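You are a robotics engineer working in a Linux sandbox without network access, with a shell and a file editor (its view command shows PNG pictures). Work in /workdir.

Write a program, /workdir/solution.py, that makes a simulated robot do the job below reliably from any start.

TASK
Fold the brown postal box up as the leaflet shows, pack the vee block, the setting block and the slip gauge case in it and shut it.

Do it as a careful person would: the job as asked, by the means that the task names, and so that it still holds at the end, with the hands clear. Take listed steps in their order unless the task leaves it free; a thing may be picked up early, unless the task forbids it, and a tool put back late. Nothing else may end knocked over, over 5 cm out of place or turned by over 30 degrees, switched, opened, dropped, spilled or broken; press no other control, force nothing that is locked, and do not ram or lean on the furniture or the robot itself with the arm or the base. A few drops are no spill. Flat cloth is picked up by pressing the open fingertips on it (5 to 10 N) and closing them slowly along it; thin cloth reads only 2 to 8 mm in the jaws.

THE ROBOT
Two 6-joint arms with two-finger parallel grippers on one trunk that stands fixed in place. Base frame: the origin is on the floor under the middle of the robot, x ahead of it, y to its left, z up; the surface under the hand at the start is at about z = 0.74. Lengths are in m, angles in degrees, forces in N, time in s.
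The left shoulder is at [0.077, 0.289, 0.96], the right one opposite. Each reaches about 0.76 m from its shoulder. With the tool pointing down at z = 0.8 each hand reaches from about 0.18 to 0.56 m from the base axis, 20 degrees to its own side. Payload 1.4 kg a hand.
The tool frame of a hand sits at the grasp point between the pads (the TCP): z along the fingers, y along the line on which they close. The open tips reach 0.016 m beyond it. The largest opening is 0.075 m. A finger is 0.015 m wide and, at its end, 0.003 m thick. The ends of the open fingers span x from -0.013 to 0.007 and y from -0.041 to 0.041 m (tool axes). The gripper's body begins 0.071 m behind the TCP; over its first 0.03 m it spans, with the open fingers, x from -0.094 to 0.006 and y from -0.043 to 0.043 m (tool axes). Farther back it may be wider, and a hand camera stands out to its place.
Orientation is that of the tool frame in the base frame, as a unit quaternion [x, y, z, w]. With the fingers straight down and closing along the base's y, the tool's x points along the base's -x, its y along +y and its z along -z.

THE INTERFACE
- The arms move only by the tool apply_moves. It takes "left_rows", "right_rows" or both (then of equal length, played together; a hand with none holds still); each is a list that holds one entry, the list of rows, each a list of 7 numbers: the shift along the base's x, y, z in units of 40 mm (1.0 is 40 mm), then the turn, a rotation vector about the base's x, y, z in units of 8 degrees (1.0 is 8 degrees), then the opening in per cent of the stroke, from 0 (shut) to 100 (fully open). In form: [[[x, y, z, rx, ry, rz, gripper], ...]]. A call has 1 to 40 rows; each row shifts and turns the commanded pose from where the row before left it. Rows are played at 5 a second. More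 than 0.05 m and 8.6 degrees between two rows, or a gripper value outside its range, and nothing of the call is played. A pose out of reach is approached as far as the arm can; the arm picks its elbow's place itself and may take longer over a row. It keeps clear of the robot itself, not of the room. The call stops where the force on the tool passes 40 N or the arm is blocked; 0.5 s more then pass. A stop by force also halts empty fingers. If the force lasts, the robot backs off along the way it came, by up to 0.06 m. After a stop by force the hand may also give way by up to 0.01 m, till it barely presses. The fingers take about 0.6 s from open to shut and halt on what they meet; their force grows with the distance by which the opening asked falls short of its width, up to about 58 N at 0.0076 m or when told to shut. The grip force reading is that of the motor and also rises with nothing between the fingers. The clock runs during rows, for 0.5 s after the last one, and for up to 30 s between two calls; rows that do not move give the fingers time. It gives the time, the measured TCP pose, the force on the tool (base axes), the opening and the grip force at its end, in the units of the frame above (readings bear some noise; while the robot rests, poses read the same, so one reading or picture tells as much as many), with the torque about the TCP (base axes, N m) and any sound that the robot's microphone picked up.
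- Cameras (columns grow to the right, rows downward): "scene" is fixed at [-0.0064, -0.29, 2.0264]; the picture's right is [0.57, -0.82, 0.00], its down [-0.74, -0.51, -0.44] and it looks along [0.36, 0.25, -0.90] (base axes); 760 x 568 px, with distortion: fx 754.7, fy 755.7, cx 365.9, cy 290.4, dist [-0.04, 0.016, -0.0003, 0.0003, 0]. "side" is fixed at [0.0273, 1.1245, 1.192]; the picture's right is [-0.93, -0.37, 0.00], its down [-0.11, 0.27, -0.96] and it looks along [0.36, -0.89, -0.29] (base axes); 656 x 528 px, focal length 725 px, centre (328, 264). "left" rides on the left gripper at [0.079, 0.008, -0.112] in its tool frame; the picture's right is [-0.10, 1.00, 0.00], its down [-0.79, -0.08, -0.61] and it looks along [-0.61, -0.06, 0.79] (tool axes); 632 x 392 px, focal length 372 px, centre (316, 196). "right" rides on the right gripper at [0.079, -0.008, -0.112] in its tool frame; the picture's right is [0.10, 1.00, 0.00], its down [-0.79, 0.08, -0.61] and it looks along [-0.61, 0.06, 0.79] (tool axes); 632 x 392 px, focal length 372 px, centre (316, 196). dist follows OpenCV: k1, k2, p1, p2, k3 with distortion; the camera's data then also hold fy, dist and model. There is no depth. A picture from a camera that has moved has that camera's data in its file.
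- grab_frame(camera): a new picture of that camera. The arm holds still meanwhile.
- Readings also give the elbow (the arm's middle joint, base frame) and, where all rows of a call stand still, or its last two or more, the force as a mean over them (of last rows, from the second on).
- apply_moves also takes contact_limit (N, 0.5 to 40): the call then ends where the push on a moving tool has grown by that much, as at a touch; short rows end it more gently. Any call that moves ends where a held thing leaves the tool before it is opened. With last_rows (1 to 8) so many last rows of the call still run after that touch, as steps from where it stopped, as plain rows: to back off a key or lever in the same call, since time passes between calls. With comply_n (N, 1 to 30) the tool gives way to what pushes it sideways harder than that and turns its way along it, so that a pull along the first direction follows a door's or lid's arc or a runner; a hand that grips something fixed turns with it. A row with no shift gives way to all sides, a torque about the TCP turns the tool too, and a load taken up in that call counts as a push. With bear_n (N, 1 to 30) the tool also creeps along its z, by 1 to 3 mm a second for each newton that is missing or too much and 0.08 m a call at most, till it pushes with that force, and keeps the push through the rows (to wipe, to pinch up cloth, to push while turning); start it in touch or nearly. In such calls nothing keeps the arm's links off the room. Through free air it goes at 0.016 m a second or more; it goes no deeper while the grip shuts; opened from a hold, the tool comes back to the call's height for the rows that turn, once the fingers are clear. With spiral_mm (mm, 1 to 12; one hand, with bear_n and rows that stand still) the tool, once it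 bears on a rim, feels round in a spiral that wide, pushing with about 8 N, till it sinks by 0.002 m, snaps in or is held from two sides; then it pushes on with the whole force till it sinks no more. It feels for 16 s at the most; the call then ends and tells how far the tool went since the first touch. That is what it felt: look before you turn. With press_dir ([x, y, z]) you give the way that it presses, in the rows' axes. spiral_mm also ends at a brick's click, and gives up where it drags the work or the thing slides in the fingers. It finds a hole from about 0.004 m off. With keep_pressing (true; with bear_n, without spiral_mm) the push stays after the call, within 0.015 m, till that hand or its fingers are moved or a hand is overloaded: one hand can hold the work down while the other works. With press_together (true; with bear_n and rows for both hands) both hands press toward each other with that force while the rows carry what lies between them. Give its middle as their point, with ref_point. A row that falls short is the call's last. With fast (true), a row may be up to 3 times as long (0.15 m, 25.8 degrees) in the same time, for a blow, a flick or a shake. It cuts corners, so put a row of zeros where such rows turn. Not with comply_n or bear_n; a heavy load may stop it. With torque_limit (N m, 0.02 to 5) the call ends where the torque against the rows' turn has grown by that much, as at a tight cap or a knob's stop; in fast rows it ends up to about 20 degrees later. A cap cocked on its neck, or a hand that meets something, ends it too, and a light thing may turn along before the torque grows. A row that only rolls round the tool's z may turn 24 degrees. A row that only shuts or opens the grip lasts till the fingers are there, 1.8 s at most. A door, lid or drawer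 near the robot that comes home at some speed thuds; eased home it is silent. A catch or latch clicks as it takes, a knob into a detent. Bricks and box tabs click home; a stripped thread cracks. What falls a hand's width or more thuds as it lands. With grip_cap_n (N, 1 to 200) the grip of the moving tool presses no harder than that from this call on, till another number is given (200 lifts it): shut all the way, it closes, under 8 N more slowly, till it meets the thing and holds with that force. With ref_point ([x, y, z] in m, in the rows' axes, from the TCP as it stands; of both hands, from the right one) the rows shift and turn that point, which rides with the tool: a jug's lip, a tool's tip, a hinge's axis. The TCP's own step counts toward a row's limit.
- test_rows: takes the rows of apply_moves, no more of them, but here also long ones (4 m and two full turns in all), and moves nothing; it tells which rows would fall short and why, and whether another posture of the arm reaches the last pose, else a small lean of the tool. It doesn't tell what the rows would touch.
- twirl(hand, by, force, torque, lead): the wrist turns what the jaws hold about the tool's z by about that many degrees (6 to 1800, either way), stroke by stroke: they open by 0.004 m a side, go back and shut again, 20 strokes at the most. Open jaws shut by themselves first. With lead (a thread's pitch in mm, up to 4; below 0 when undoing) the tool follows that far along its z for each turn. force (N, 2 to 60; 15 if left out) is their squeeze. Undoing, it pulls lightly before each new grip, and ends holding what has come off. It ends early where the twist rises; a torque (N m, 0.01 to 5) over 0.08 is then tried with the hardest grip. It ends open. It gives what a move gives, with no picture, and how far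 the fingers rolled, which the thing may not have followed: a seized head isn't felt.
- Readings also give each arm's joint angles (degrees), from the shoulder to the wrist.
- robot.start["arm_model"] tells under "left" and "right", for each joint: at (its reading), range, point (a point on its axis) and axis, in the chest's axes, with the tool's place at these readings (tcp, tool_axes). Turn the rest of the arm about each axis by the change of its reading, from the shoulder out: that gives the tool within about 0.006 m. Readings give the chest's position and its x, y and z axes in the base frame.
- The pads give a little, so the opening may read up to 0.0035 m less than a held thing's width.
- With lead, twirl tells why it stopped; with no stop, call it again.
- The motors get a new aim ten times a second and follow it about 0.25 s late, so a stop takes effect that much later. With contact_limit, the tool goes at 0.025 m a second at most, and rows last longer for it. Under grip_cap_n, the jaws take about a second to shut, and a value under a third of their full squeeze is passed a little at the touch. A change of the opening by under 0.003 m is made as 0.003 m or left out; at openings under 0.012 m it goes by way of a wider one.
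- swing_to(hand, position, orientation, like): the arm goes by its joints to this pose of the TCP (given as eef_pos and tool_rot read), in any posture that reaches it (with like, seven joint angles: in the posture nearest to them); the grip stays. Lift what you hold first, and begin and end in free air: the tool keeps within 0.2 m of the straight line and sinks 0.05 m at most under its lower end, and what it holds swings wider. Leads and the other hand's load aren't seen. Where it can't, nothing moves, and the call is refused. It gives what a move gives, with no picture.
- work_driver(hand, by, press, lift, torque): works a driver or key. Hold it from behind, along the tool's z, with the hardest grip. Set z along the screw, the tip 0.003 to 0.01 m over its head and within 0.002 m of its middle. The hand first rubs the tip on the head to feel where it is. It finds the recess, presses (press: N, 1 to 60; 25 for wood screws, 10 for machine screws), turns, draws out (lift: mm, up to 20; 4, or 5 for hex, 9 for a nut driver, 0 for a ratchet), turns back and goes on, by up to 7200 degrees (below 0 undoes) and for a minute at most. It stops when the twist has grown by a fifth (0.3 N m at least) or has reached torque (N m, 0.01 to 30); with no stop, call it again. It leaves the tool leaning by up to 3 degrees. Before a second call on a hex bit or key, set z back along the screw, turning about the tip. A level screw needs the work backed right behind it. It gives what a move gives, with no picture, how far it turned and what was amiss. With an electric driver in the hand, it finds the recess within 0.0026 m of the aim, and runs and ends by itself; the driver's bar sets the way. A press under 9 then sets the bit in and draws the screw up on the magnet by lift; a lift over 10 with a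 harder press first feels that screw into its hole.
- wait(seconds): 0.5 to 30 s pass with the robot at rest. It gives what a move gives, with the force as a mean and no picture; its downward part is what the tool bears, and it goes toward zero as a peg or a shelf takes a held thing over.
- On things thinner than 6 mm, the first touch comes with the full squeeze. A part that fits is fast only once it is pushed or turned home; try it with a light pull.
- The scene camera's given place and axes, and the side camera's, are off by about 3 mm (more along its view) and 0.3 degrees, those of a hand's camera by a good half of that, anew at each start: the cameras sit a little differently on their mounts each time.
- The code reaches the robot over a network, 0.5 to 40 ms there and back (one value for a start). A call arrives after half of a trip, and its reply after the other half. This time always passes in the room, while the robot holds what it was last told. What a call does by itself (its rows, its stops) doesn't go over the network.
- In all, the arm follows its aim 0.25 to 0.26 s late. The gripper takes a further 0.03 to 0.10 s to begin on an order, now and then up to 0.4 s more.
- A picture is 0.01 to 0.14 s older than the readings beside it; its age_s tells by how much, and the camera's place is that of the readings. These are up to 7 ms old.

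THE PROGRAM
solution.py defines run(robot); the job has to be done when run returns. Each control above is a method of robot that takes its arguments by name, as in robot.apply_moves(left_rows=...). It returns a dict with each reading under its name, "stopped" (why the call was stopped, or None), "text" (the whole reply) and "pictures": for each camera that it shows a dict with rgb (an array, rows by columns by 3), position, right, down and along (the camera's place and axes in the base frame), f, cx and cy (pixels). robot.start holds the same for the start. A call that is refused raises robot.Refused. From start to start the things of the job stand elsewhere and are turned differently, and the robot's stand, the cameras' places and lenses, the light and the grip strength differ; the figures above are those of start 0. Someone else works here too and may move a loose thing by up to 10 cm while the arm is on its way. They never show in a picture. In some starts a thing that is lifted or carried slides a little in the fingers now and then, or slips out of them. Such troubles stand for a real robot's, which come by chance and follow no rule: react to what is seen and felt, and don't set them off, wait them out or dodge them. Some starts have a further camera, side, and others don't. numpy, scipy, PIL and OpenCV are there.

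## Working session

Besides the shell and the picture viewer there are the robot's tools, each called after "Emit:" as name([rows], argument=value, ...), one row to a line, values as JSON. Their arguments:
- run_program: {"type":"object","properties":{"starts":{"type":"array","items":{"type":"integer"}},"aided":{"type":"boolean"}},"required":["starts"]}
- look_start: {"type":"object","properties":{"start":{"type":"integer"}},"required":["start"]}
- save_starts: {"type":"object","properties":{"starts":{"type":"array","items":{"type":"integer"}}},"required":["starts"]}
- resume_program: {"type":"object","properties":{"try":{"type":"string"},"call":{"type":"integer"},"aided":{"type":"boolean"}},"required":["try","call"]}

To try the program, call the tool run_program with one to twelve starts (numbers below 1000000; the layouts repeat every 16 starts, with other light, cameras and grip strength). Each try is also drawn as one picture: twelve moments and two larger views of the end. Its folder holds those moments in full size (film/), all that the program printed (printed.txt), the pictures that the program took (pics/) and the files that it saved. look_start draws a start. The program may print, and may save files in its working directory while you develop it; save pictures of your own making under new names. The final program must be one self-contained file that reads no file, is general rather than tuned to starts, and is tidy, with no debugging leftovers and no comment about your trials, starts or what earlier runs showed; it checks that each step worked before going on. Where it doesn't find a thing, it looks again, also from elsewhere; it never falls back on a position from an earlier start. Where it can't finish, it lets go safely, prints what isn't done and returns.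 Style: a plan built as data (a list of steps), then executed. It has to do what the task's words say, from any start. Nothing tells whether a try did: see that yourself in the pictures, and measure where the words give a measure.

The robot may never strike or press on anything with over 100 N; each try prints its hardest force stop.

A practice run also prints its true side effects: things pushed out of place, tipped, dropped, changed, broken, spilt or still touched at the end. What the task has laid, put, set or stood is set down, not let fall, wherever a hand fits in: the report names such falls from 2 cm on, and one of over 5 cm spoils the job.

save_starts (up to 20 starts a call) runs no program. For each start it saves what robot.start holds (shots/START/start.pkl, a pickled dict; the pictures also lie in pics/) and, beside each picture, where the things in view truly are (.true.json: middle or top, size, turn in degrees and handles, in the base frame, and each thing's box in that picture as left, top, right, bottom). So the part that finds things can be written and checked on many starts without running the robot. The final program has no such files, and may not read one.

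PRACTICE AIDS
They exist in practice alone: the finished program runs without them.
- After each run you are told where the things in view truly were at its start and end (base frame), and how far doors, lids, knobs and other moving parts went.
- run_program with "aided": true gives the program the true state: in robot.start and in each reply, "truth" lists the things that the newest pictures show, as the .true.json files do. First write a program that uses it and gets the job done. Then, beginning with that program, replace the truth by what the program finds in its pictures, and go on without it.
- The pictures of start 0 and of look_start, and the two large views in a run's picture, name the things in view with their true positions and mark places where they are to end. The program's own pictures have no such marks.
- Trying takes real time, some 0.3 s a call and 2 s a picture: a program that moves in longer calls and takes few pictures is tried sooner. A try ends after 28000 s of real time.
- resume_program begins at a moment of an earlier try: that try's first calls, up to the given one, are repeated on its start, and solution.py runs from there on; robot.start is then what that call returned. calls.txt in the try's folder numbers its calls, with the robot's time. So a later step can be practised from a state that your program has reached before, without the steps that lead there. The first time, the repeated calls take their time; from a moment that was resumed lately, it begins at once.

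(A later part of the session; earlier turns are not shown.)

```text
start 90012: the program ran to its end; ended at 1194 s after 508 calls; force stops 0; side effects: none; picture: runs/204_start90012/film.png
truly, at the start (base frame, m): brown postal box middle [0.358, 0.067, 0.741], turned -76.0 degrees; vee block middle [0.475, -0.22, 0.752], turned 118.0 degrees; brown postal box inside top [0.36, 0.067, 0.743], turned -76.0 degrees; setting block middle [0.633, -0.103, 0.75], turned 36.0 degrees; slip gauge case middle [0.507, -0.126, 0.751], turned 161.0 degrees; brown postal box front wall middle [0.27, 0.044, 0.741], turned to -0.0 degrees (shut 90.0, open 0.0); brown postal box right front ear middle [0.295, -0.053, 0.741], turned to 0.0 degrees (shut 90.0, open 0.0); brown postal box left side middle [0.333, 0.164, 0.741], turned to 0.0 degrees (shut 90.0, open 0.0); brown postal box wall top middle [0.249, 0.039, 0.741], turned to -0.0 degrees (shut 90.0, open 0.0); brown postal box left front ear middle [0.245, 0.141, 0.741], turned to 0.0 degrees (shut 90.0, open 0.0); brown postal box inner wall middle [0.227, 0.033, 0.741], turned to 0.0 degrees (shut 90.0, open 0.0); brown postal box back wall middle [0.446, 0.089, 0.741], turned to -0.0 degrees (shut 90.0, open 0.0); brown postal box right side middle [0.383, -0.031, 0.741], turned to 0.0 degrees (shut 90.0, open 0.0); brown postal box left back ear middle [0.421, 0.186, 0.741], turned to 0.0 degrees (shut 90.0, open 0.0); brown postal box right back ear middle [0.471, -0.008, 0.741], turned to 0.0 degrees (shut 90.0, open 0.0); brown postal box lid middle [0.529, 0.111, 0.741], turned to 0.0 degrees (shut 90.0, open 0.0)
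truly, at the end (base frame, m): brown postal box middle [0.395, 0.071, 0.741], turned -13.0 degrees; vee block middle [0.428, 0.034, 0.755], turned 78.0 degrees; brown postal box inside top [0.396, 0.073, 0.743], turned -13.0 degrees; setting block middle [0.358, 0.049, 0.753], turned -13.0 degrees; slip gauge case middle [0.402, 0.11, 0.754], turned 172.0 degrees; brown postal box left back ear middle [0.353, 0.151, 0.759], turned to 89.4 degrees (shut 90.0, open 0.0); brown postal box back wall middle [0.412, 0.142, 0.761], turned to 87.0 degrees (shut 90.0, open 0.0); brown postal box left lid wing middle [0.323, 0.093, 0.762], turned to 97.8 degrees (shut 90.0, open 0.0); brown postal box left side middle [0.317, 0.089, 0.761], turned to 92.0 degrees (shut 90.0, open 0.0); brown postal box wall top middle [0.38, 0.004, 0.779], turned to 89.6 degrees (shut 90.0, open 0.0); brown postal box right back ear middle [0.469, 0.125, 0.76], turned to 89.3 degrees (shut 90.0, open 0.0); brown postal box lid middle [0.397, 0.078, 0.776], turned to 95.9 degrees (shut 90.0, open 0.0); brown postal box front wall middle [0.379, 0.001, 0.761], turned to 89.2 degrees (shut 90.0, open 0.0); brown postal box left front ear middle [0.324, 0.017, 0.759], turned to 89.5 degrees (shut 90.0, open 0.0); brown postal box inner wall middle [0.381, 0.008, 0.761], turned to 89.3 degrees (shut 90.0, open 0.0); brown postal box lid flap middle [0.382, 0.013, 0.758], turned to 83.5 degrees (shut 90.0, open 0.0)
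truly, parts that move: brown postal box front wall turns from 90 (shut) to 0 (open) degrees: -0 at the start, -0 to 90.7 on the way, 89.2 at the end; brown postal box right front ear turns from 90 (shut) to 0 (open) degrees: 0 at the start, -38.9 to 90 on the way, 89.5 at the end; brown postal box left side turns from 90 (shut) to 0 (open) degrees: 0 at the start, 0 to 148 on the way, 92 at the end; brown postal box wall top turns from 90 (shut) to 0 (open) degrees: -0 at the start, -0 to 98 on the way, 89.6 at the end; brown postal box left front ear turns from 90 (shut) to 0 (open) degrees: 0 at the start, -39 to 90 on the way, 89.5 at the end; brown postal box inner wall turns from 90 (shut) to 0 (open) degrees: 0 at the start, 0 to 112 on the way, 89.3 at the end; brown postal box back wall turns from 90 (shut) to 0 (open) degrees: -0 at the start, -0.2 to 90.7 on the way, 87 at the end; brown postal box right side turns from 90 (shut) to 0 (open) degrees: 0 at the start, 0 to 148.5 on the way, 90.6 at the end

start 90003: the program ran to its end; ended at 1219 s after 550 calls; force stops 1, the hardest at 40 N; side effects: none; picture: runs/204_start90003/film.png
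truly, at the start (base frame, m): brown postal box middle [0.397, 0.093, 0.741], turned -73.0 degrees; vee block middle [0.354, -0.113, 0.752], turned 177.0 degrees; brown postal box inside top [0.398, 0.093, 0.743], turned -73.0 degrees; setting block middle [0.438, -0.135, 0.75], turned -26.0 degrees; slip gauge case middle [0.566, -0.158, 0.751], turned -71.0 degrees; brown postal box front wall middle [0.31, 0.066, 0.741], turned to -0.0 degrees (shut 90.0, open 0.0); brown postal box left front ear middle [0.28, 0.162, 0.741], turned to -0.0 degrees (shut 90.0, open 0.0); brown postal box wall top middle [0.288, 0.06, 0.741], turned to -0.0 degrees (shut 90.0, open 0.0); brown postal box inner wall middle [0.267, 0.054, 0.741], turned to -0.0 degrees (shut 90.0, open 0.0); brown postal box left side middle [0.368, 0.189, 0.741], turned to 0.0 degrees (shut 90.0, open 0.0); brown postal box right front ear middle [0.338, -0.03, 0.741], turned to 0.0 degrees (shut 90.0, open 0.0); brown postal box right side middle [0.426, -0.004, 0.741], turned to 0.0 degrees (shut 90.0, open 0.0); brown postal box back wall middle [0.484, 0.119, 0.741], turned to -0.0 degrees (shut 90.0, open 0.0); brown postal box left back ear middle [0.454, 0.215, 0.741], turned to 0.0 degrees (shut 90.0, open 0.0); brown postal box right back ear middle [0.512, 0.022, 0.741], turned to 0.0 degrees (shut 90.0, open 0.0); brown postal box lid middle [0.566, 0.143, 0.741], turned to -0.0 degrees (shut 90.0, open 0.0)
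truly, at the end (base frame, m): brown postal box middle [0.439, 0.07, 0.741], turned -13.0 degrees; vee block middle [0.468, 0.041, 0.755], turned -103.0 degrees; brown postal box inside top [0.44, 0.072, 0.743], turned -13.0 degrees; setting block middle [0.403, 0.049, 0.753], turned -13.0 degrees; slip gauge case middle [0.45, 0.111, 0.754], turned -11.0 degrees; brown postal box left back ear middle [0.397, 0.15, 0.759], turned to 89.4 degrees (shut 90.0, open 0.0); brown postal box back wall middle [0.455, 0.141, 0.761], turned to 86.8 degrees (shut 90.0, open 0.0); brown postal box left lid wing middle [0.367, 0.092, 0.764], turned to 99.1 degrees (shut 90.0, open 0.0); brown postal box left side middle [0.36, 0.088, 0.761], turned to 92.0 degrees (shut 90.0, open 0.0); brown postal box wall top middle [0.424, 0.004, 0.779], turned to 90.2 degrees (shut 90.0, open 0.0); brown postal box left front ear middle [0.368, 0.017, 0.759], turned to 89.5 degrees (shut 90.0, open 0.0); brown postal box lid middle [0.441, 0.077, 0.778], turned to 94.6 degrees (shut 90.0, open 0.0); brown postal box front wall middle [0.423, 0.0, 0.761], turned to 89.2 degrees (shut 90.0, open 0.0); brown postal box right back ear middle [0.513, 0.124, 0.76], turned to 89.2 degrees (shut 90.0, open 0.0); brown postal box inner wall middle [0.425, 0.007, 0.761], turned to 88.7 degrees (shut 90.0, open 0.0); brown postal box lid flap middle [0.426, 0.012, 0.761], turned to 84.7 degrees (shut 90.0, open 0.0)
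truly, parts that move: brown postal box front wall turns from 90 (shut) to 0 (open) degrees: -0 at the start, -0 to 90.7 on the way, 89.2 at the end; brown postal box left front ear turns from 90 (shut) to 0 (open) degrees: -0 at the start, -69.6 to 90.9 on the way, 89.5 at the end; brown postal box wall top turns from 90 (shut) to 0 (open) degrees: -0 at the start, -0 to 97.9 on the way, 90.2 at the end; brown postal box inner wall turns from 90 (shut) to 0 (open) degrees: -0 at the start, -0 to 111.8 on the way, 88.7 at the end; brown postal box left side turns from 90 (shut) to 0 (open) degrees: 0 at the start, 0 to 157.6 on the way, 92 at the end; brown postal box right front ear turns from 90 (shut) to 0 (open) degrees: 0 at the start, -45.9 to 90 on the way, 89.5 at the end; brown postal box right side turns from 90 (shut) to 0 (open) degrees: 0 at the start, 0 to 150.8 on the way, 89.6 at the end; brown postal box back wall turns from 90 (shut) to 0 (open) degrees: -0 at the start, -0.1 to 90.7 on the way, 86.8 at the end
crease the side-: stopped in row 17 (left hand): the force on the tool passed its limit at 40 N (the readings are from after the stop); the commanded pose is now the measured one

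start 90006: the program ran to its end; ended at 1212 s after 545 calls; force stops 0; side effects: none; picture: runs/204_start90006/film.png
truly, at the start (base frame, m): brown postal box middle [0.359, 0.158, 0.741], turned -47.0 degrees; vee block middle [0.534, 0.017, 0.752], turned -32.0 degrees; brown postal box inside top [0.36, 0.159, 0.743], turned -47.0 degrees; setting block middle [0.544, -0.196, 0.75], turned 86.0 degrees; slip gauge case middle [0.636, 0.139, 0.751], turned 136.0 degrees; brown postal box left side middle [0.29, 0.232, 0.741], turned to 0.0 degrees (shut 90.0, open 0.0); brown postal box left back ear middle [0.356, 0.293, 0.741], turned to 0.0 degrees (shut 90.0, open 0.0); brown postal box back wall middle [0.425, 0.22, 0.741], turned to -0.0 degrees (shut 90.0, open 0.0); brown postal box left front ear middle [0.223, 0.169, 0.741], turned to 0.0 degrees (shut 90.0, open 0.0); brown postal box front wall middle [0.292, 0.096, 0.741], turned to -0.0 degrees (shut 90.0, open 0.0); brown postal box right front ear middle [0.36, 0.022, 0.741], turned to 0.0 degrees (shut 90.0, open 0.0); brown postal box wall top middle [0.276, 0.081, 0.741], turned to 0.0 degrees (shut 90.0, open 0.0); brown postal box right side middle [0.427, 0.084, 0.741], turned to 0.0 degrees (shut 90.0, open 0.0); brown postal box inner wall middle [0.26, 0.066, 0.741], turned to 0.0 degrees (shut 90.0, open 0.0); brown postal box left lid wing middle [0.428, 0.347, 0.741], turned to 0.0 degrees (shut 90.0, open 0.0); brown postal box lid middle [0.488, 0.278, 0.741], turned to 0.0 degrees (shut 90.0, open 0.0)
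truly, at the end (base frame, m): brown postal box middle [0.438, 0.064, 0.741], turned -14.0 degrees; vee block middle [0.471, 0.029, 0.755], turned -102.0 degrees; brown postal box inside top [0.439, 0.066, 0.743], turned -14.0 degrees; setting block middle [0.406, 0.046, 0.753], turned -13.0 degrees; slip gauge case middle [0.436, 0.106, 0.754], turned 166.0 degrees; box leaflet middle [0.582, 0.497, 0.873], turned -49.0 degrees; brown postal box left back ear middle [0.397, 0.145, 0.76], turned to 89.3 degrees (shut 90.0, open 0.0); brown postal box back wall middle [0.456, 0.135, 0.761], turned to 87.0 degrees (shut 90.0, open 0.0); brown postal box left lid wing middle [0.367, 0.087, 0.762], turned to 97.7 degrees (shut 90.0, open 0.0); brown postal box left side middle [0.36, 0.083, 0.761], turned to 91.5 degrees (shut 90.0, open 0.0); brown postal box wall top middle [0.422, -0.003, 0.779], turned to 92.3 degrees (shut 90.0, open 0.0); brown postal box left front ear middle [0.366, 0.011, 0.76], turned to 89.5 degrees (shut 90.0, open 0.0); brown postal box front wall middle [0.421, -0.006, 0.761], turned to 89.2 degrees (shut 90.0, open 0.0); brown postal box lid middle [0.44, 0.071, 0.776], turned to 95.9 degrees (shut 90.0, open 0.0); brown postal box inner wall middle [0.423, 0.001, 0.76], turned to 86.6 degrees (shut 90.0, open 0.0); brown postal box right back ear middle [0.513, 0.116, 0.76], turned to 89.3 degrees (shut 90.0, open 0.0)
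truly, parts that move: brown postal box left side turns from 90 (shut) to 0 (open) degrees: 0 at the start, 0 to 147.3 on the way, 91.5 at the end; brown postal box left back ear turns from 90 (shut) to 0 (open) degrees: 0 at the start, -29.4 to 89.3 on the way, 89.3 at the end; brown postal box back wall turns from 90 (shut) to 0 (open) degrees: -0 at the start, -0.2 to 90.7 on the way, 87 at the end; brown postal box left front ear turns from 90 (shut) to 0 (open) degrees: 0 at the start, -35.3 to 91.5 on the way, 89.5 at the end; brown postal box front wall turns from 90 (shut) to 0 (open) degrees: -0 at the start, -0.1 to 90.7 on the way, 89.2 at the end; brown postal box right front ear turns from 90 (shut) to 0 (open) degrees: 0 at the start, -43.2 to 90.4 on the way, 89.5 at the end; brown postal box wall top turns from 90 (shut) to 0 (open) degrees: 0 at the start, 0 to 97.8 on the way, 92.3 at the end; brown postal box right side turns from 90 (shut) to 0 (open) degrees: 0 at the start, 0 to 149.9 on the way, 90.6 at the end
bring the slip gauge case within reach: the slip gauge case is not in the fingers

start 90015: the program ran to its end; ended at 1190 s after 526 calls; force stops 0; side effects: none; picture: runs/204_start90015/film.png
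truly, at the start (base frame, m): brown postal box middle [0.428, 0.008, 0.741], turned -45.0 degrees; vee block middle [0.608, -0.138, 0.752], turned -61.0 degrees; brown postal box inside top [0.429, 0.009, 0.743], turned -45.0 degrees; setting block middle [0.703, -0.279, 0.75], turned 60.0 degrees; slip gauge case middle [0.664, -0.053, 0.751], turned 60.0 degrees; brown postal box inner wall middle [0.332, -0.087, 0.741], turned to -0.0 degrees (shut 90.0, open 0.0); brown postal box right front ear middle [0.434, -0.128, 0.741], turned to 0.0 degrees (shut 90.0, open 0.0); brown postal box wall top middle [0.348, -0.071, 0.741], turned to -0.0 degrees (shut 90.0, open 0.0); brown postal box front wall middle [0.364, -0.056, 0.741], turned to -0.0 degrees (shut 90.0, open 0.0); brown postal box right side middle [0.499, -0.063, 0.741], turned to 0.0 degrees (shut 90.0, open 0.0); brown postal box left front ear middle [0.292, 0.015, 0.741], turned to 0.0 degrees (shut 90.0, open 0.0); brown postal box left side middle [0.357, 0.08, 0.741], turned to 0.0 degrees (shut 90.0, open 0.0); brown postal box right back ear middle [0.563, 0.0, 0.741], turned to 0.0 degrees (shut 90.0, open 0.0); brown postal box back wall middle [0.493, 0.072, 0.741], turned to -0.0 degrees (shut 90.0, open 0.0); brown postal box left back ear middle [0.422, 0.143, 0.741], turned to 0.0 degrees (shut 90.0, open 0.0); brown postal box left lid wing middle [0.491, 0.199, 0.741], turned to 0.0 degrees (shut 90.0, open 0.0)
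truly, at the end (base frame, m): brown postal box middle [0.46, 0.07, 0.741], turned -13.0 degrees; vee block middle [0.495, 0.035, 0.755], turned -101.0 degrees; brown postal box inside top [0.46, 0.072, 0.743], turned -13.0 degrees; setting block middle [0.424, 0.052, 0.753], turned -7.0 degrees; slip gauge case middle [0.468, 0.106, 0.754], turned -12.0 degrees; brown postal box left back ear middle [0.417, 0.149, 0.759], turned to 89.4 degrees (shut 90.0, open 0.0); brown postal box back wall middle [0.475, 0.141, 0.761], turned to 86.8 degrees (shut 90.0, open 0.0); brown postal box left lid wing middle [0.387, 0.091, 0.764], turned to 97.3 degrees (shut 90.0, open 0.0); brown postal box left side middle [0.381, 0.087, 0.761], turned to 92.0 degrees (shut 90.0, open 0.0); brown postal box lid middle [0.461, 0.077, 0.778], turned to 94.4 degrees (shut 90.0, open 0.0); brown postal box wall top middle [0.445, 0.003, 0.779], turned to 89.7 degrees (shut 90.0, open 0.0); brown postal box left front ear middle [0.389, 0.016, 0.759], turned to 89.5 degrees (shut 90.0, open 0.0); brown postal box front wall middle [0.444, 0.0, 0.761], turned to 89.2 degrees (shut 90.0, open 0.0); brown postal box right back ear middle [0.533, 0.124, 0.76], turned to 89.2 degrees (shut 90.0, open 0.0); brown postal box inner wall middle [0.445, 0.007, 0.761], turned to 89.2 degrees (shut 90.0, open 0.0); brown postal box lid flap middle [0.446, 0.011, 0.762], turned to 84.8 degrees (shut 90.0, open 0.0)
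truly, parts that move: brown postal box inner wall turns from 90 (shut) to 0 (open) degrees: -0 at the start, -0 to 111.5 on the way, 89.2 at the end; brown postal box right front ear turns from 90 (shut) to 0 (open) degrees: 0 at the start, -25.6 to 92.9 on the way, 89.5 at the end; brown postal box wall top turns from 90 (shut) to 0 (open) degrees: -0 at the start, -0 to 97.9 on the way, 89.7 at the end; brown postal box front wall turns from 90 (shut) to 0 (open) degrees: -0 at the start, -0 to 90.7 on the way, 89.2 at the end; brown postal box right side turns from 90 (shut) to 0 (open) degrees: 0 at the start, 0 to 145 on the way, 89.6 at the end; brown postal box left front ear turns from 90 (shut) to 0 (open) degrees: 0 at the start, -39.7 to 90.2 on the way, 89.5 at the end; brown postal box left side turns from 90 (shut) to 0 (open) degrees: 0 at the start, 0 to 148.4 on the way, 92 at the end; brown postal box right back ear turns from 90 (shut) to 0 (open) degrees: 0 at the start, -34 to 89.2 on the way, 89.2 at the end
```

View /workdir/runs/204_start90010/film.png

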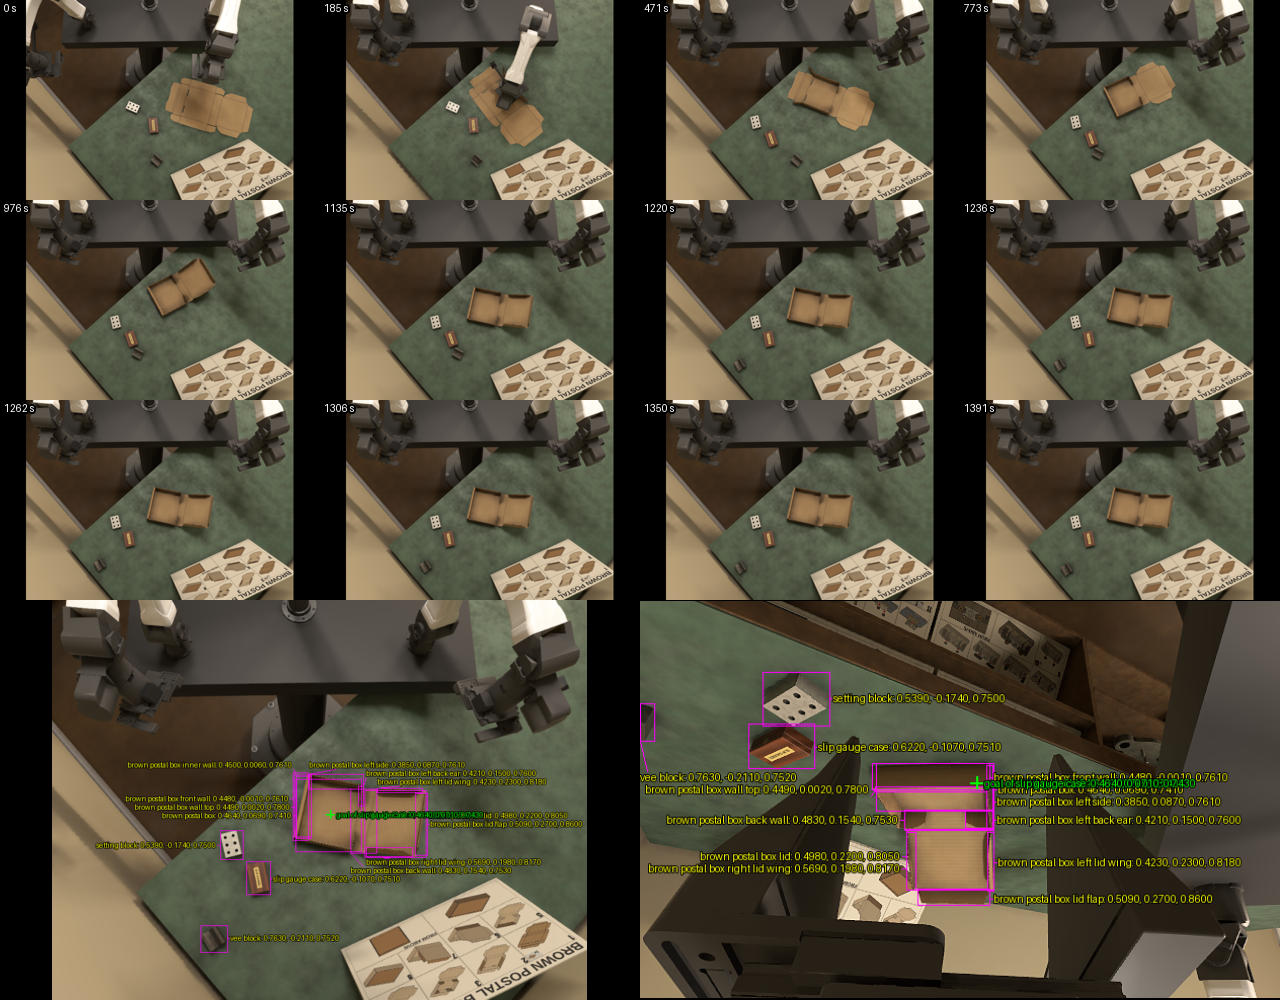

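```bash
cd /workdir; grep -n "^def \|^class \|    def " solution.py | sed -n '/def gazes/,$p' | tr '\n' ' ' | cut -c1-3000; echo; awk '/    def item\(/,/^class Survey/' solution.py | sed -n '/def avoid/,$p' | head -5; sed -n '/^class Fetch/,/^class Shut/p' solution.py; tail -75 runs/204_start90010/calls.txt | tr '\n' ';'
```

```text
1770:def gazes(target, distance, roll): 1772:    def way(pitch, yaw, extra): 1789:def cheapest(cost, places, count): 1798:class Packer(Body): 1801:    def __init__(self, robot): 1806:    def item(self, name): 1810:    def pose(self): 1813:    def loose(self): 1816:    def packed(self, name): 1821:    def gaze(self, hand, place, roll=0, distance=0.3): 1829:    def search(self, place): 1834:    def survey(self): 1861:    def map_room(self, views): 1869:    def avoid(self, names): 1875:    def hide_leaflet(self, view): 1880:    def spot_items(self, view): 1882:        def allowed(place): 1889:        def level(place): 1898:    def locate(self, *names): 1910:    def park_both(self): 1914:    def box_view(self, camera): 1921:    def measure(self, before, after, lost): 1931:    def level(self): 1942:    def inspect(self, before, after): 1949:    def sight_box(self, hand): 1955:    def sight_item(self, hand, name): 1972:    def gripped(self, hand): 1978:    def set_down(self, hand): 1982:    def lowered(self, hand): 1987:    def work(self, ways, choice, item=None, outcome=None): 2009:    def let_go(self): 2029:    def state(self, pose=None, **creases): 2033:    def strain(self, poses): 2035:        def at(points): 2051:    def station(self, yaws, judge, heeded=ITEMS): 2080:    def move_box(self, goal, handles): 2082:        def by_grip(goal): 2085:        def by_touch(goal): 2103:    def distances(self, sweep, points, names=NAMES): 2109:    def clear(self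, sweep): 2113:        def gap(name, poses): 2126:    def burdens(self, name, points, sweep, later, need): 2146:    def shifts(self, name, *wishes): 2148:        def local(pose): 2151:        def by_grip(goal, rise): 2154:        def by_push(turn, stroke, foot): 2172:    def set_aside(self, name, sweep, later, need): 2184:class Survey(NamedTuple): 2191:    def done(self, packer): 2194:    def do(self, packer): 2198:class Fold(NamedTuple): 2213:    def done(self, packer): 2216:    def do(self, packer): 2217:        def ways(): 2226:class Fetch(NamedTuple): 2234:    def done(self, packer): 2237:    def do(self, packer): 2243:class Pack(NamedTuple): 2251:    def done(self, packer): 2254:    def do(self, packer): 2255:        def ways(): 2258:        def judge(frame): 2277:def lift_step(ear, **how): 2283:def side_steps(ear, spare): 2298:def ear_step(ear, yaw): 2304:def tuck_step(what, lever, **how): 2349:def attempt(packer, step): 2364:def execute(packer, plan): 2376:def run(robot): 

    def avoid(self, names):
        """Keep the arms off the leaflet and these items."""
        self.blocks = {name: (*frame_at(*self.places[name]), self.item(name).bounds()) for name in names}
        if self.leaflet:
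            self.blocks['leaflet'] = self.leaflet
class Fetch(NamedTuple):
    what: str
    name: str
    leaves: dict = {}
    relies: tuple = ()
    tries: int = 8
    vital: bool = False

    def done(self, packer):
        return math.dist(packer.places[self.name][:2], packer.feet()[1]) < 0.685

    def do(self, packer):
        packer.locate(self.name)
        packer.set_aside(self.name, [packer.pose()], [(*SPOT, rad(PACKING_YAW))], 45)
        packer.locate(self.name)


class Pack(NamedTuple):
    what: str
    name: str
    leaves: dict = {}
    relies: tuple = ()
    tries: int = 14
    vital: bool = True

    def done(self, packer):
        return packer.packed(self.name)

    def do(self, packer):
        def ways():
            return packs(ITEMS[self.name], relative(frame_at(*packer.places[self.name]), packer.world.box()))

        def judge(frame):
            return min(packer.choose(options, frame=frame, angles=ajar(0), touch=touch) for options, touch in (
                (shuts(packer.world.angles()), NAMES), (packs(ITEMS['slip gauge case'], relative(frame_at(*HANDY), frame)), ())))
        if len(packer.loose()) == len(ITEMS) and not packer.failures:
            packer.station([PACKING_YAW], judge, ())
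        packer.locate(self.name)
        for heeded in (ITEMS, packer.loose()):
            packer.avoid(set(heeded) - {self.name})
            choice = packer.choose(ways(), touch=() if self.name in packer.loose() else NAMES)
            if choice.room >= 3 and not packer.item(self.name).on_edge():
                break
        else:
            return packer.set_aside(self.name, [packer.pose()], [packer.pose()], 45)
        packer.work(ways, choice, self.name)
        packer.places[self.name] = np.r_[put(packer.world.box(), ITEMS[self.name].slot())[:2], packer.pose()[2], CARD]
        packer.inspect(packer.state(), packer.state())
        packer.locate(self.name)


def lift_step(ear, **how):
    side, (u, v) = PANELS[ear][0], np.sign(HINGES[ear][0][:2])
    pin = partial(pins, u * np.r_[30, 60, 100], -v * np.r_[20, 55, 95], (97 * u, -50 * v), 20)
    return Fold(f'lift the {ear}', partial(lifts, ear), SIDE_YAWS, pin, {ear: 66}, lambda a: a[ear] > 45 or a[side] > 35, **how)


def side_steps(ear, spare):
    """Raise a side by an ear. If that won't rise, the spare ear is lifted as a handle by which to turn the blank."""
    side, (u, v) = PANELS[ear][0], np.sign(HINGES[ear][0][:2])
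    ears = [name for name in CREASES if PANELS[name][0] == side]
    lift = lift_step(ear, relies=[lift_step(spare, tries=4, vital=False)], tries=12)
    haul = Fold(f'haul the {side} up', partial(hauls, ear), SIDE_YAWS, partial(pins, (0, -40 * u), (-50, 0, 50), (-40 * u, 60 * v), 22),
                {ear: -7, side: 53}, lambda a: a[side] > 35 and a[ear] < 15, relies=[lift], vital=False)
    return [
        lift, haul,
        Fold(f'fold the {side} over', partial(rakes, side, 38, 44, 145), SIDE_YAWS, None,
             {side: 72}, lambda a: a[side] > 62, relies=[haul]),
        Fold(f'crease the {side}', partial(rakes, side, 38, 58, 175), SIDE_YAWS, None,
             {side: 89, **dict.fromkeys(ears, -25)}, lambda a: a[side] > 84, relies=[haul])]


def ear_step(ear, yaw):
    u, v = np.sign(HINGES[ear][0][:2])
    pin = partial(pins, -u * np.r_[0, 25, 50], -v * np.r_[35, 10, -15], (0, 0), 12)
    return Fold(f'turn the {ear} in', partial(crimps, ear), (yaw,), pin, {ear: 87}, lambda a: a[ear] > 79)


def tuck_step(what, lever, **how):
    pin = partial(pins, (-20, 0, 20), (40, 60, 88), (0, 25), 16)
    return Fold(what, partial(tucks, lever), (15,), pin, TRAY, lambda a: a['front'] > 80, TRAY, EARS, **how)


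PIN_BACK = partial(pins, (-20, 0, 20), (15, 30, 45), (0, 25), 16)
PIN_FRONT = partial(pins, (-30, 0, 30), (-35, -10), (0, -10), 14)
EARS = [ear_step('back ear-', -24), ear_step('back ear+', -24), ear_step('front ear-', 24), ear_step('front ear+', 24)]
SQUARE = [Fold(f'square the {side} up', partial(squares, side), (15,), None, {side: 88}, lambda a, side=side: a[side] > 85,
               tries=4, vital=False) for side in ('side-', 'side+')]
FRONT = [
    Fold('bend the front up', partial(rocks, 'front', 50), (15,), None, {'front': 15}, lambda a: a['front'] > 7),
    Fold('raise the front', raises, (15,), PIN_BACK, wall(47, 3, 0), lambda a: a['front'] > 30),
    *SQUARE,
    Fold('bend its top over', bends, (15,), PIN_BACK, wall(50, 54, 24), lambda a: a['top'] + a['inner'] > 60,
         wall(90, 90, 90), SQUARE),
    tuck_step('roll the inner wall over', 27, tries=1, vital=False),
    tuck_step('if it jams, roll it from near its crease', 20, tries=3, vital=False),
    tuck_step('if it still jams, roll it from in between', 24)]
REOPEN = Fold('lay the lid back', opens, (15,), None, {'back': 30, 'lid': 10, 'flap': 63}, lambda a: a['back'] + a['lid'] < 60, ajar(0),
              vital=False, times=lambda packer: packer.snags)
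LID = [
    *[Fold(f'turn the {wing} in', partial(rolls, wing), (20,), PIN_FRONT, {wing: 68}, lambda a, wing=wing: a[wing] > 45, ajar(0))
      for wing in ('wing-', 'wing+')],
    Fold('turn the flap in', partial(rolls, 'flap'), (15,), None, {'flap': 63, 'back': 33, 'lid': 1}, lambda a: a['flap'] > 52, ajar(0)),
    *[Fold(f'crease the {wing}', partial(rakes, wing, 30, 43, 175), (15,), None, {wing: 94}, lambda a, wing=wing: a[wing] > 86, ajar(0),
           [REOPEN], 12, times=lambda packer: 2 + packer.snags) for wing in ('wing-', 'wing+')]]
PLAN = [
    Survey('find the blank and the items'),
    *side_steps('back ear-', 'front ear+'),
    *side_steps('front ear+', 'back ear-'),
    *EARS,
    *FRONT,
    Fold('press its tabs home', presses, (15,), None, TRAY, lambda a: a['front'] > 80, relies=FRONT,
         times=lambda packer: 1 if packer.heard.count('click') >= 2 else 4),
    *[Fetch(f'bring the {name} within reach', name) for name in ITEMS],
    Fold('bend the back up', partial(rocks, 'back', 60), (15,), None, {'back': 20}, lambda a: a['back'] > 7),
    Fold('raise the back and the lid', hoists, (18,), PIN_FRONT, {'back': 42, 'lid': 4}, lambda a: a['back'] + a['lid'] > 30),
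    *LID,
    *[Pack(f'pack the {name}', name) for name in ITEMS],
    Fold('shut the lid', shuts, (PACKING_YAW,), None, {'back': 87, 'lid': 96, 'flap': 84},
         lambda a: a['back'] > 78 and a['back'] + a['lid'] > 171, ajar(0), [REOPEN._replace(needs=lambda a: True), *LID]),
]


def attempt(packer, step):
    troubles = Trouble, packer.robot.Refused
    packer.failures = packer.attempts[step.what]
    packer.attempts[step.what] += 1
    before = {name: packer.world.angles()[name] for name in step.leaves}
    try:
        step.do(packer)
    except troubles as trouble:
        print(f'{step.what}: {trouble}')
        with suppress(*troubles):
            packer.let_go()
            if packer.ready:
                packer.inspect(packer.state(**before), packer.state(**step.leaves))


def execute(packer, plan):
    """Do each step until it is seen to be done; before a new try, mend what it relies on. Returns the steps that are left."""
    for i, step in enumerate(plan):
        while not step.done(packer) and packer.attempts[step.what] < step.tries:
            if packer.attempts[step.what]:
                execute(packer, step.relies)
            attempt(packer, step)
        if step.vital and not step.done(packer):
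            return plan[i:]
    return []


def run(robot):
    for step in execute(Packer(robot), PLAN):
        print('not done:', step.what)
527 1226.6 s grab_frame;528 1226.7 s grab_frame;529 1226.7 s grab_frame;530 1227.7 s grab_frame;531 1234.8 s grab_frame;532 1234.9 s grab_frame;533 1234.9 s grab_frame;534 1235.8 s grab_frame;535 1242.8 s grab_frame;536 1242.9 s grab_frame;537 1242.9 s grab_frame;538 1243.9 s grab_frame;539 1254.8 s apply_moves;540 1254.8 s grab_frame;541 1257.2 s apply_moves;542 1261.0 s apply_moves;543 1261.0 s grab_frame;544 1261.1 s grab_frame;545 1261.2 s grab_frame;546 1262.1 s grab_frame;547 1273.4 s apply_moves;548 1273.5 s grab_frame;549 1276.7 s apply_moves;550 1277.6 s apply_moves;551 1278.6 s apply_moves;552 1282.9 s apply_moves;553 1286.7 s apply_moves;554 1286.7 s grab_frame;555 1286.8 s grab_frame;556 1286.8 s grab_frame;557 1287.8 s grab_frame;558 1298.5 s apply_moves;559 1298.5 s grab_frame;560 1300.7 s apply_moves;561 1305.0 s apply_moves;562 1305.0 s grab_frame;563 1305.1 s grab_frame;564 1305.2 s grab_frame;565 1306.2 s grab_frame;566 1316.8 s apply_moves;567 1316.9 s grab_frame;568 1320.3 s apply_moves;569 1321.2 s apply_moves;570 1322.2 s apply_moves;571 1326.5 s apply_moves;572 1330.7 s apply_moves;573 1330.7 s grab_frame;574 1330.8 s grab_frame;575 1330.9 s grab_frame;576 1331.8 s grab_frame;577 1343.0 s apply_moves;578 1343.0 s grab_frame;579 1345.4 s apply_moves;580 1349.4 s apply_moves;581 1349.4 s grab_frame;582 1349.5 s grab_frame;583 1349.5 s grab_frame;584 1350.5 s grab_frame;585 1361.5 s apply_moves;586 1361.5 s grab_frame;587 1364.7 s apply_moves;588 1365.7 s apply_moves;589 1370.0 s apply_moves;590 1373.8 s apply_moves;591 1373.8 s grab_frame;592 1373.9 s grab_frame;593 1374.0 s grab_frame;594 1374.9 s grab_frame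;595 1385.5 s apply_moves;596 1385.5 s grab_frame;597 1387.8 s apply_moves;598 1391.3 s apply_moves;599 1391.4 s grab_frame;600 1391.4 s grab_frame;601 1391.5 s grab_frame;
```

```bash
cd /workdir; sed -n '1955,2008p;2126,2182p' solution.py; grep -n "^def " solution.py | sed -n '/def packs/,/def gazes/p;/def grips/p' ; sed -n '1690,1768p' solution.py
```

```text
    def sight_item(self, hand, name):
        """Look from close by, and check that an item still lies as it did. A doubted place that was found again stands."""
        was, shape = self.places[name], self.item(name)
        confirmed, self.doubted = math.dist(was[:2], self.doubted) < 0.01, tuple(was[:2])
        seen = name in self.spot_items(self.view(hand))
        if self.item(name) != shape:
            if confirmed:
                self.shapes[name].remove(shape)
            raise Trouble(f'the {name} lies on another face')
        now = self.places[name]
        now[2] -= shape.period() * round((now[2] - was[2]) / shape.period())
        if not seen or math.dist(now[:2], was[:2]) > (0.035 if self.failures else 0.02) or abs(now[2] - was[2]) > rad(12):
            if not confirmed:
                raise Trouble(f'the {name} has been moved')
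            self.places[name] = was
        self.doubted = NOWHERE

    def gripped(self, hand):
        least, most = self.item(self.handled).span()
        if not least < self.arms[hand].opening < most:
            raise Trouble(f'the {self.handled} is not in the fingers')
        self.laden = self.laden or self.wanted(hand)

    def set_down(self, hand):
        self.gripped(hand)
        self.laden, self.shapes[self.handled] = None, [ITEMS[self.handled]]

    def lowered(self, hand):
        if self.measured(hand).tip[2] > self.wanted(hand).tip[2] + 0.016:
            self.snags += 1
            raise Trouble('the lid has caught on its way down')

    def work(self, ways, choice, item=None, outcome=None):
        """Hold the box if the choice asks for it, look, and do the thing; `ways` gives the options for the state as known."""
        if choice.room <= 0:
            raise Trouble('the hands have no room')
        hand, idle = choice.hand, other(choice.hand)
        if choice.hold:
            self.travel(idle, choice.hold[0].within(self.world.box()))
            self.perform(idle, choice.hold[1:])
        self.travel(hand, ways()[choice.index][1][0].within(self.world.box()))
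        if item:
            self.sight_item(hand, item)
        else:
            self.sight_box(hand)
        self.handled = item
        self.perform(hand, ways()[choice.index][1])
        self.handled = None
        if outcome is not None:
            self.world.x[:len(outcome)] = outcome
        self.park(hand)
        self.perform(idle, choice.hold[-2::-1])
        self.park(idle)

    def burdens(self, name, points, sweep, later, need):
        """How badly places suit an item, and at what height it has to be carried to each."""
        start = self.places[name][:2]
        others = np.array([place[:2] for key, place in self.places.items() if key != name])
        between = np.linspace(start + 0 * points, points, 9)[1:]
        passing = np.linalg.norm(between[..., None, :] - others, axis=-1).min(-1)
        crossing, by_lid = (self.distances([self.pose()], between, names).min(0) for names in (NAMES, ['back', 'lid']))
        way, edge = np.linalg.norm(points - start, axis=1), inside(self.world.table, points)
        left, right = cdist(self.feet(), points)
        reach = right - 0.3 * np.maximum(right - left, 0)
        cost = (need * ramp(reach, 0.49, 0.78) + 99 * ramp(reach, 0.66, 0.8) + 6 * ramp(edge, 0.075, 0.04) + 99 * (edge < 0.045)
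                + 45 * ramp(self.distances(sweep, points), 0.09, 0) + 12 * ramp(self.distances(later, points), 0.1, 0)
                + 30 * ramp(passing[-1], 0.1, 0.04) + 4 * ramp(passing.min(0), 0.08, 0.05) + 10 * ramp(crossing, 0.03, 0)
                + 99 * ramp(by_lid, 0.045, 0.02) * (self.world.angles()['back'] > 7) + way / 0.08 + 2 * self.failures * ramp(way, 0.06, 0))
        if self.leaflet:
            R, t, bounds = self.leaflet
            above = np.concatenate([np.insert(between, 2, TABLE_Z + height, -1) for height in (0, 0.12)])
            cost += 40 * ramp(block_gaps(bounds, (above - t) @ R).min(0), 0.1, 0.02)
        return cost, np.select([crossing < 0.03, passing.min(0) < 0.078], [48, 33], 8)

    def shifts(self, name, *wishes):
        """Better places for an item, the best first, each with the ways to carry it there, or else to push it."""
        def local(pose):
            return relative(frame_at(*pose), self.world.box())

        def by_grip(goal, rise):
            return hands_over(self.item(name), local(self.places[name]), local(goal), rise, (0, -18, 18))

        def by_push(turn, stroke, foot):
            return nudges(self.item(name), local(self.places[name]), turn, stroke, deg(bearing(place[:2] - foot) - place[2]))
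        place, grid = self.places[name], GROUND[::4, 60::4].reshape(-1, 3)[:, :2]
        feet = sorted(self.feet(), key=partial(math.dist, place[:2] - [0, 0.1]))
        for foot in feet:
            points = grid[np.abs(np.linalg.norm(grid - foot, axis=1) - 0.47) < 0.18]
            cost, rise = self.burdens(name, points, *wishes)
            for i, towards in product(cheapest(cost, points / 0.03, 8), (self.feet()[1], foot)):
                if cost[i] < 99:
                    yield points[i], partial(by_grip, (*points[i], bearing(points[i] - towards)), rise[i])
        turns, strokes = np.array([(0, 0), *product(range(0, 360, 15), (35, 70, 110))]).T
        points = place[:2] + np.c_[np.cos(place[2] + rad(turns)), np.sin(place[2] + rad(turns))] * strokes[:, None] / 1000
        cost, rise = self.burdens(name, points, *wishes)
        gain = (cost[0] - cost) * (rise < 40) * (1 - 0.5 * np.abs(np.sin(rad(2 * turns))))
        for i, foot in product(np.argsort(-gain)[:np.sum(gain > 0)], feet):
            if cdist([points[i], place[:2] - 0.035 * unit(points[i] - place[:2])], [foot]).max() < 0.75:
                yield points[i], partial(by_push, turns[i], strokes[i], foot)

    def set_aside(self, name, sweep, later, need):
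        """Lay an item flat, clear of the box's sweeps and of the other items, and within easy reach as far as there is need."""
        self.avoid(set(self.places) - {name})
        for goal, ways in self.shifts(name, sweep, later, need):
            choice = self.choose(ways(), touch=())
            if choice.room >= 2:
                self.work(ways, choice, name)
                self.places[name][:2] = goal
                return self.inspect(self.state(), self.state())
        raise Trouble(f'the {name} is out of reach')

1696:def packs(item, start):
1700:def nudges(item, start, turn, stroke, bearing):
1717:def draws(shift, force=6):
1730:def opens(angles):
1740:def shuts(angles):
1770:def gazes(target, distance, roll):
            *[key.within(start) for key in take], high(0, start[1], note='trim'), high(0.5, (start[1] + gate) / 2),
            high(1, gate, note='trim'), high(1, end[1], note='trim'), *[key.within(landing(item)).within(end) for key in leave]]
    return variants(way, camera=(-1, 1), lean=range(-25, 46, 5 if len(skews) == 1 else 10), turn=(0, 180),
                    quarter=range(0, 180, round(deg(item.period()))), skew=skews)


def packs(item, start):
    return hands_over(item, start, (np.eye(3), item.slot()), 48)


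def nudges(item, start, turn, stroke, bearing):
    """Push an item along the table with the shut fingers; the push and the arm's bearing are turned so far from its length."""
    frame, face = (start[0] @ Rz(turn), start[1]), np.abs(Rz(turn)[:2, 0]) @ item.size[:2] / 2

    def way(heading, lean, roll):
        R = Rz(bearing - turn + heading) @ Ry(-lean) @ Rz(roll) @ DOWN
        balls = 1000 * ((FINGER_BALLS[:, :3] * [1, np.sign(R[0, 1]), 1] - TIP * UP) @ R.T + FINGER_BALLS[:, 3:] * [1, 0, -1])
        lead = max(map(tuple, balls[balls[:, 2] < item.size[2] - 10]))
        on = pose((-face - lead[0], 3 * R[1, 2] - lead[1], 11), R, 0)
        drag = item.weight * (np.array([0.4, 0, 0]) + np.array([0.7, 0, -2.2]) * max(-R[0, 2], 0))
        return 0.1 * lean + 0.1 * lead[0], [key.within(frame) for key in (
            over(item, R), on.but(shift=(-9, 0, 35)), on.but(shift=(-10, 0, 10), note='settle'), on.but(shift=(-10, 0, 0)),
            on.but(pace=0.3), *[on.but(shift=(by, 0, 0), push=drag, pace=0.6, pause=1) for by in (4, stroke)],
            on.but(shift=(stroke - 8, 0, 4)), on.but(back=30, shift=(stroke - 8, 0, 45)))]
    return variants(way, heading=range(-32, 33, 8), lean=(10, 30, 45, 55, 62), roll=range(0, 360, 90))


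def draws(shift, force=6):
    """Press on the blank with the shut fingers and draw it along the table."""
    pull = 0.55 * force * unit(shift) - force * UP

    def way(heading, lean, roll):
        on = pose((0, 30, 3), Rz(heading) @ Ry(-lean) @ Rz(roll) @ DOWN, 0)
        return 0.1 * lean, [
            on.but(shift=60 * UP), on.but(shift=8 * UP, note='settle'), on.but(shift=-2 * UP, pace=0.3), on.but(push=-force * UP),
            on.but(push=pull), on.but(shift=shift, push=pull, pace=0.6, pause=3), on.but(shift=shift, push=-force * UP),
            on.but(shift=shift), on.but(shift=shift + 60 * UP)]
    return variants(way, heading=range(0, 360, 20), lean=(0, 20, 40), roll=range(0, 360, 90))


def opens(angles):
    """Push the standing lid back down, from inside, with the shut fingers."""
    def way(leaning, tilt, camera):
        keys = [pose(on_panel('lid', {'back': 85 * share, 'lid': 30 * share}, 35, 0, 4 + 10 * share)[0],
                     Rx(leaning * (0.3 + 0.7 * share)) @ Ry(tilt) @ hand_axes(-UP, (camera, 0, 0)), 0, pace=0.6)
                for share in (1, 0.75, 0.5, 0.3)]
        return 0.3 * abs(tilt) + 0.3 * (46 - leaning), [keys[0].but(back=60), *keys, *keys[::-1], keys[0].but(back=60)]
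    return variants(way, leaning=(38, 46), tilt=(-24, -12, 0, 12, 24), camera=(-1, 1))


def shuts(angles):
    """Stroke the lid over so that the back wall leads, nip the flap in with the other finger, and press the lid home."""
    back, lid = angles['back'], angles['lid']
    stages = [(85, 5, 120), (90, 15, 118), (90, 30, 115), (90, 45, 112, 0.8), (90, 58, 110, 0.6)] if lid < 30 else [
        (back + 8, lid + 2, 62), (75, max(lid, 56), 64), (88, 60, 76, 0.8), (90, 64, 92, 0.6)]

    def way(camera, tilt, leaning, place):
        def at(spot, lean, opening=0, push=(0, 0), **how):
            R = Rx(-lean) @ Ry(tilt) @ hand_axes(-UP, (camera, 0, 0))
            return pose((place, *spot[-2:]), R, opening, np.sign(R[1, 1]), push=np.array([0.0, *push]), squeeze=10, **how)

        def behind(back, lid, out, share=1.0, gap=4, **how):
            return at(on_panel('lid', {'back': back, 'lid': lid}, out, 0, -gap)[0], share * leaning, **how)

        def hook(back, gap, **how):
            key = behind(back, lid, 135, 0.8, 1.5, **how)
            return key._replace(tip=key.tip + 0.024 * key.R[:, 2] + [0, gap / 1000, 0])
        first, *rise = [behind(back, lid, stages[0][2], gap=25)] if back + lid > 75 else [
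            hook(back, 22), *[hook(angle, 0, push=(-1, 0)) for angle in np.linspace(back, 80 - lid, 4)]]
        return 0.3 * abs(tilt) + 0.2 * (40 - leaning) + 0.05 * abs(place), [
            first.but(back=40), first, *rise, *[behind(*stage, pace=0.6) for stage in stages],
            at((-10, 81), 14, 0, (-0.5, -1), note='lowered'),
            at((-10, 81), 12, 66, (-0.5, -1), pause=2), at((-10, 81), -6, 66, (0, -1), pace=0.5, pause=1),
            at((-10, 81), -11, 56, (1, -1), pace=0.3), at((-10, 81), -17, 46, (1.5, -1), pace=0.3, pause=2),
            at((-13, 68), -25, 41, (1.5, -1.5), pace=0.3), at((-17, 55), -26, 41, (1.5, -2), pace=0.4, pause=2),
            at((-22, 50), -14, 44, (1, -2), pace=0.5), at((-24, 51), 12, 48, (0, -2), pause=1),
            at((-24, 43), 10, 48, (0, -3.5), pace=0.5, pause=2), at((-24, 60), 10, 48), at((0, 140), 10, 48)]
    return variants(way, camera=(-1, 1), tilt=(-24, -12, 0, 12, 24), leaning=(30, 40), place=(-30, 0, 30))
```

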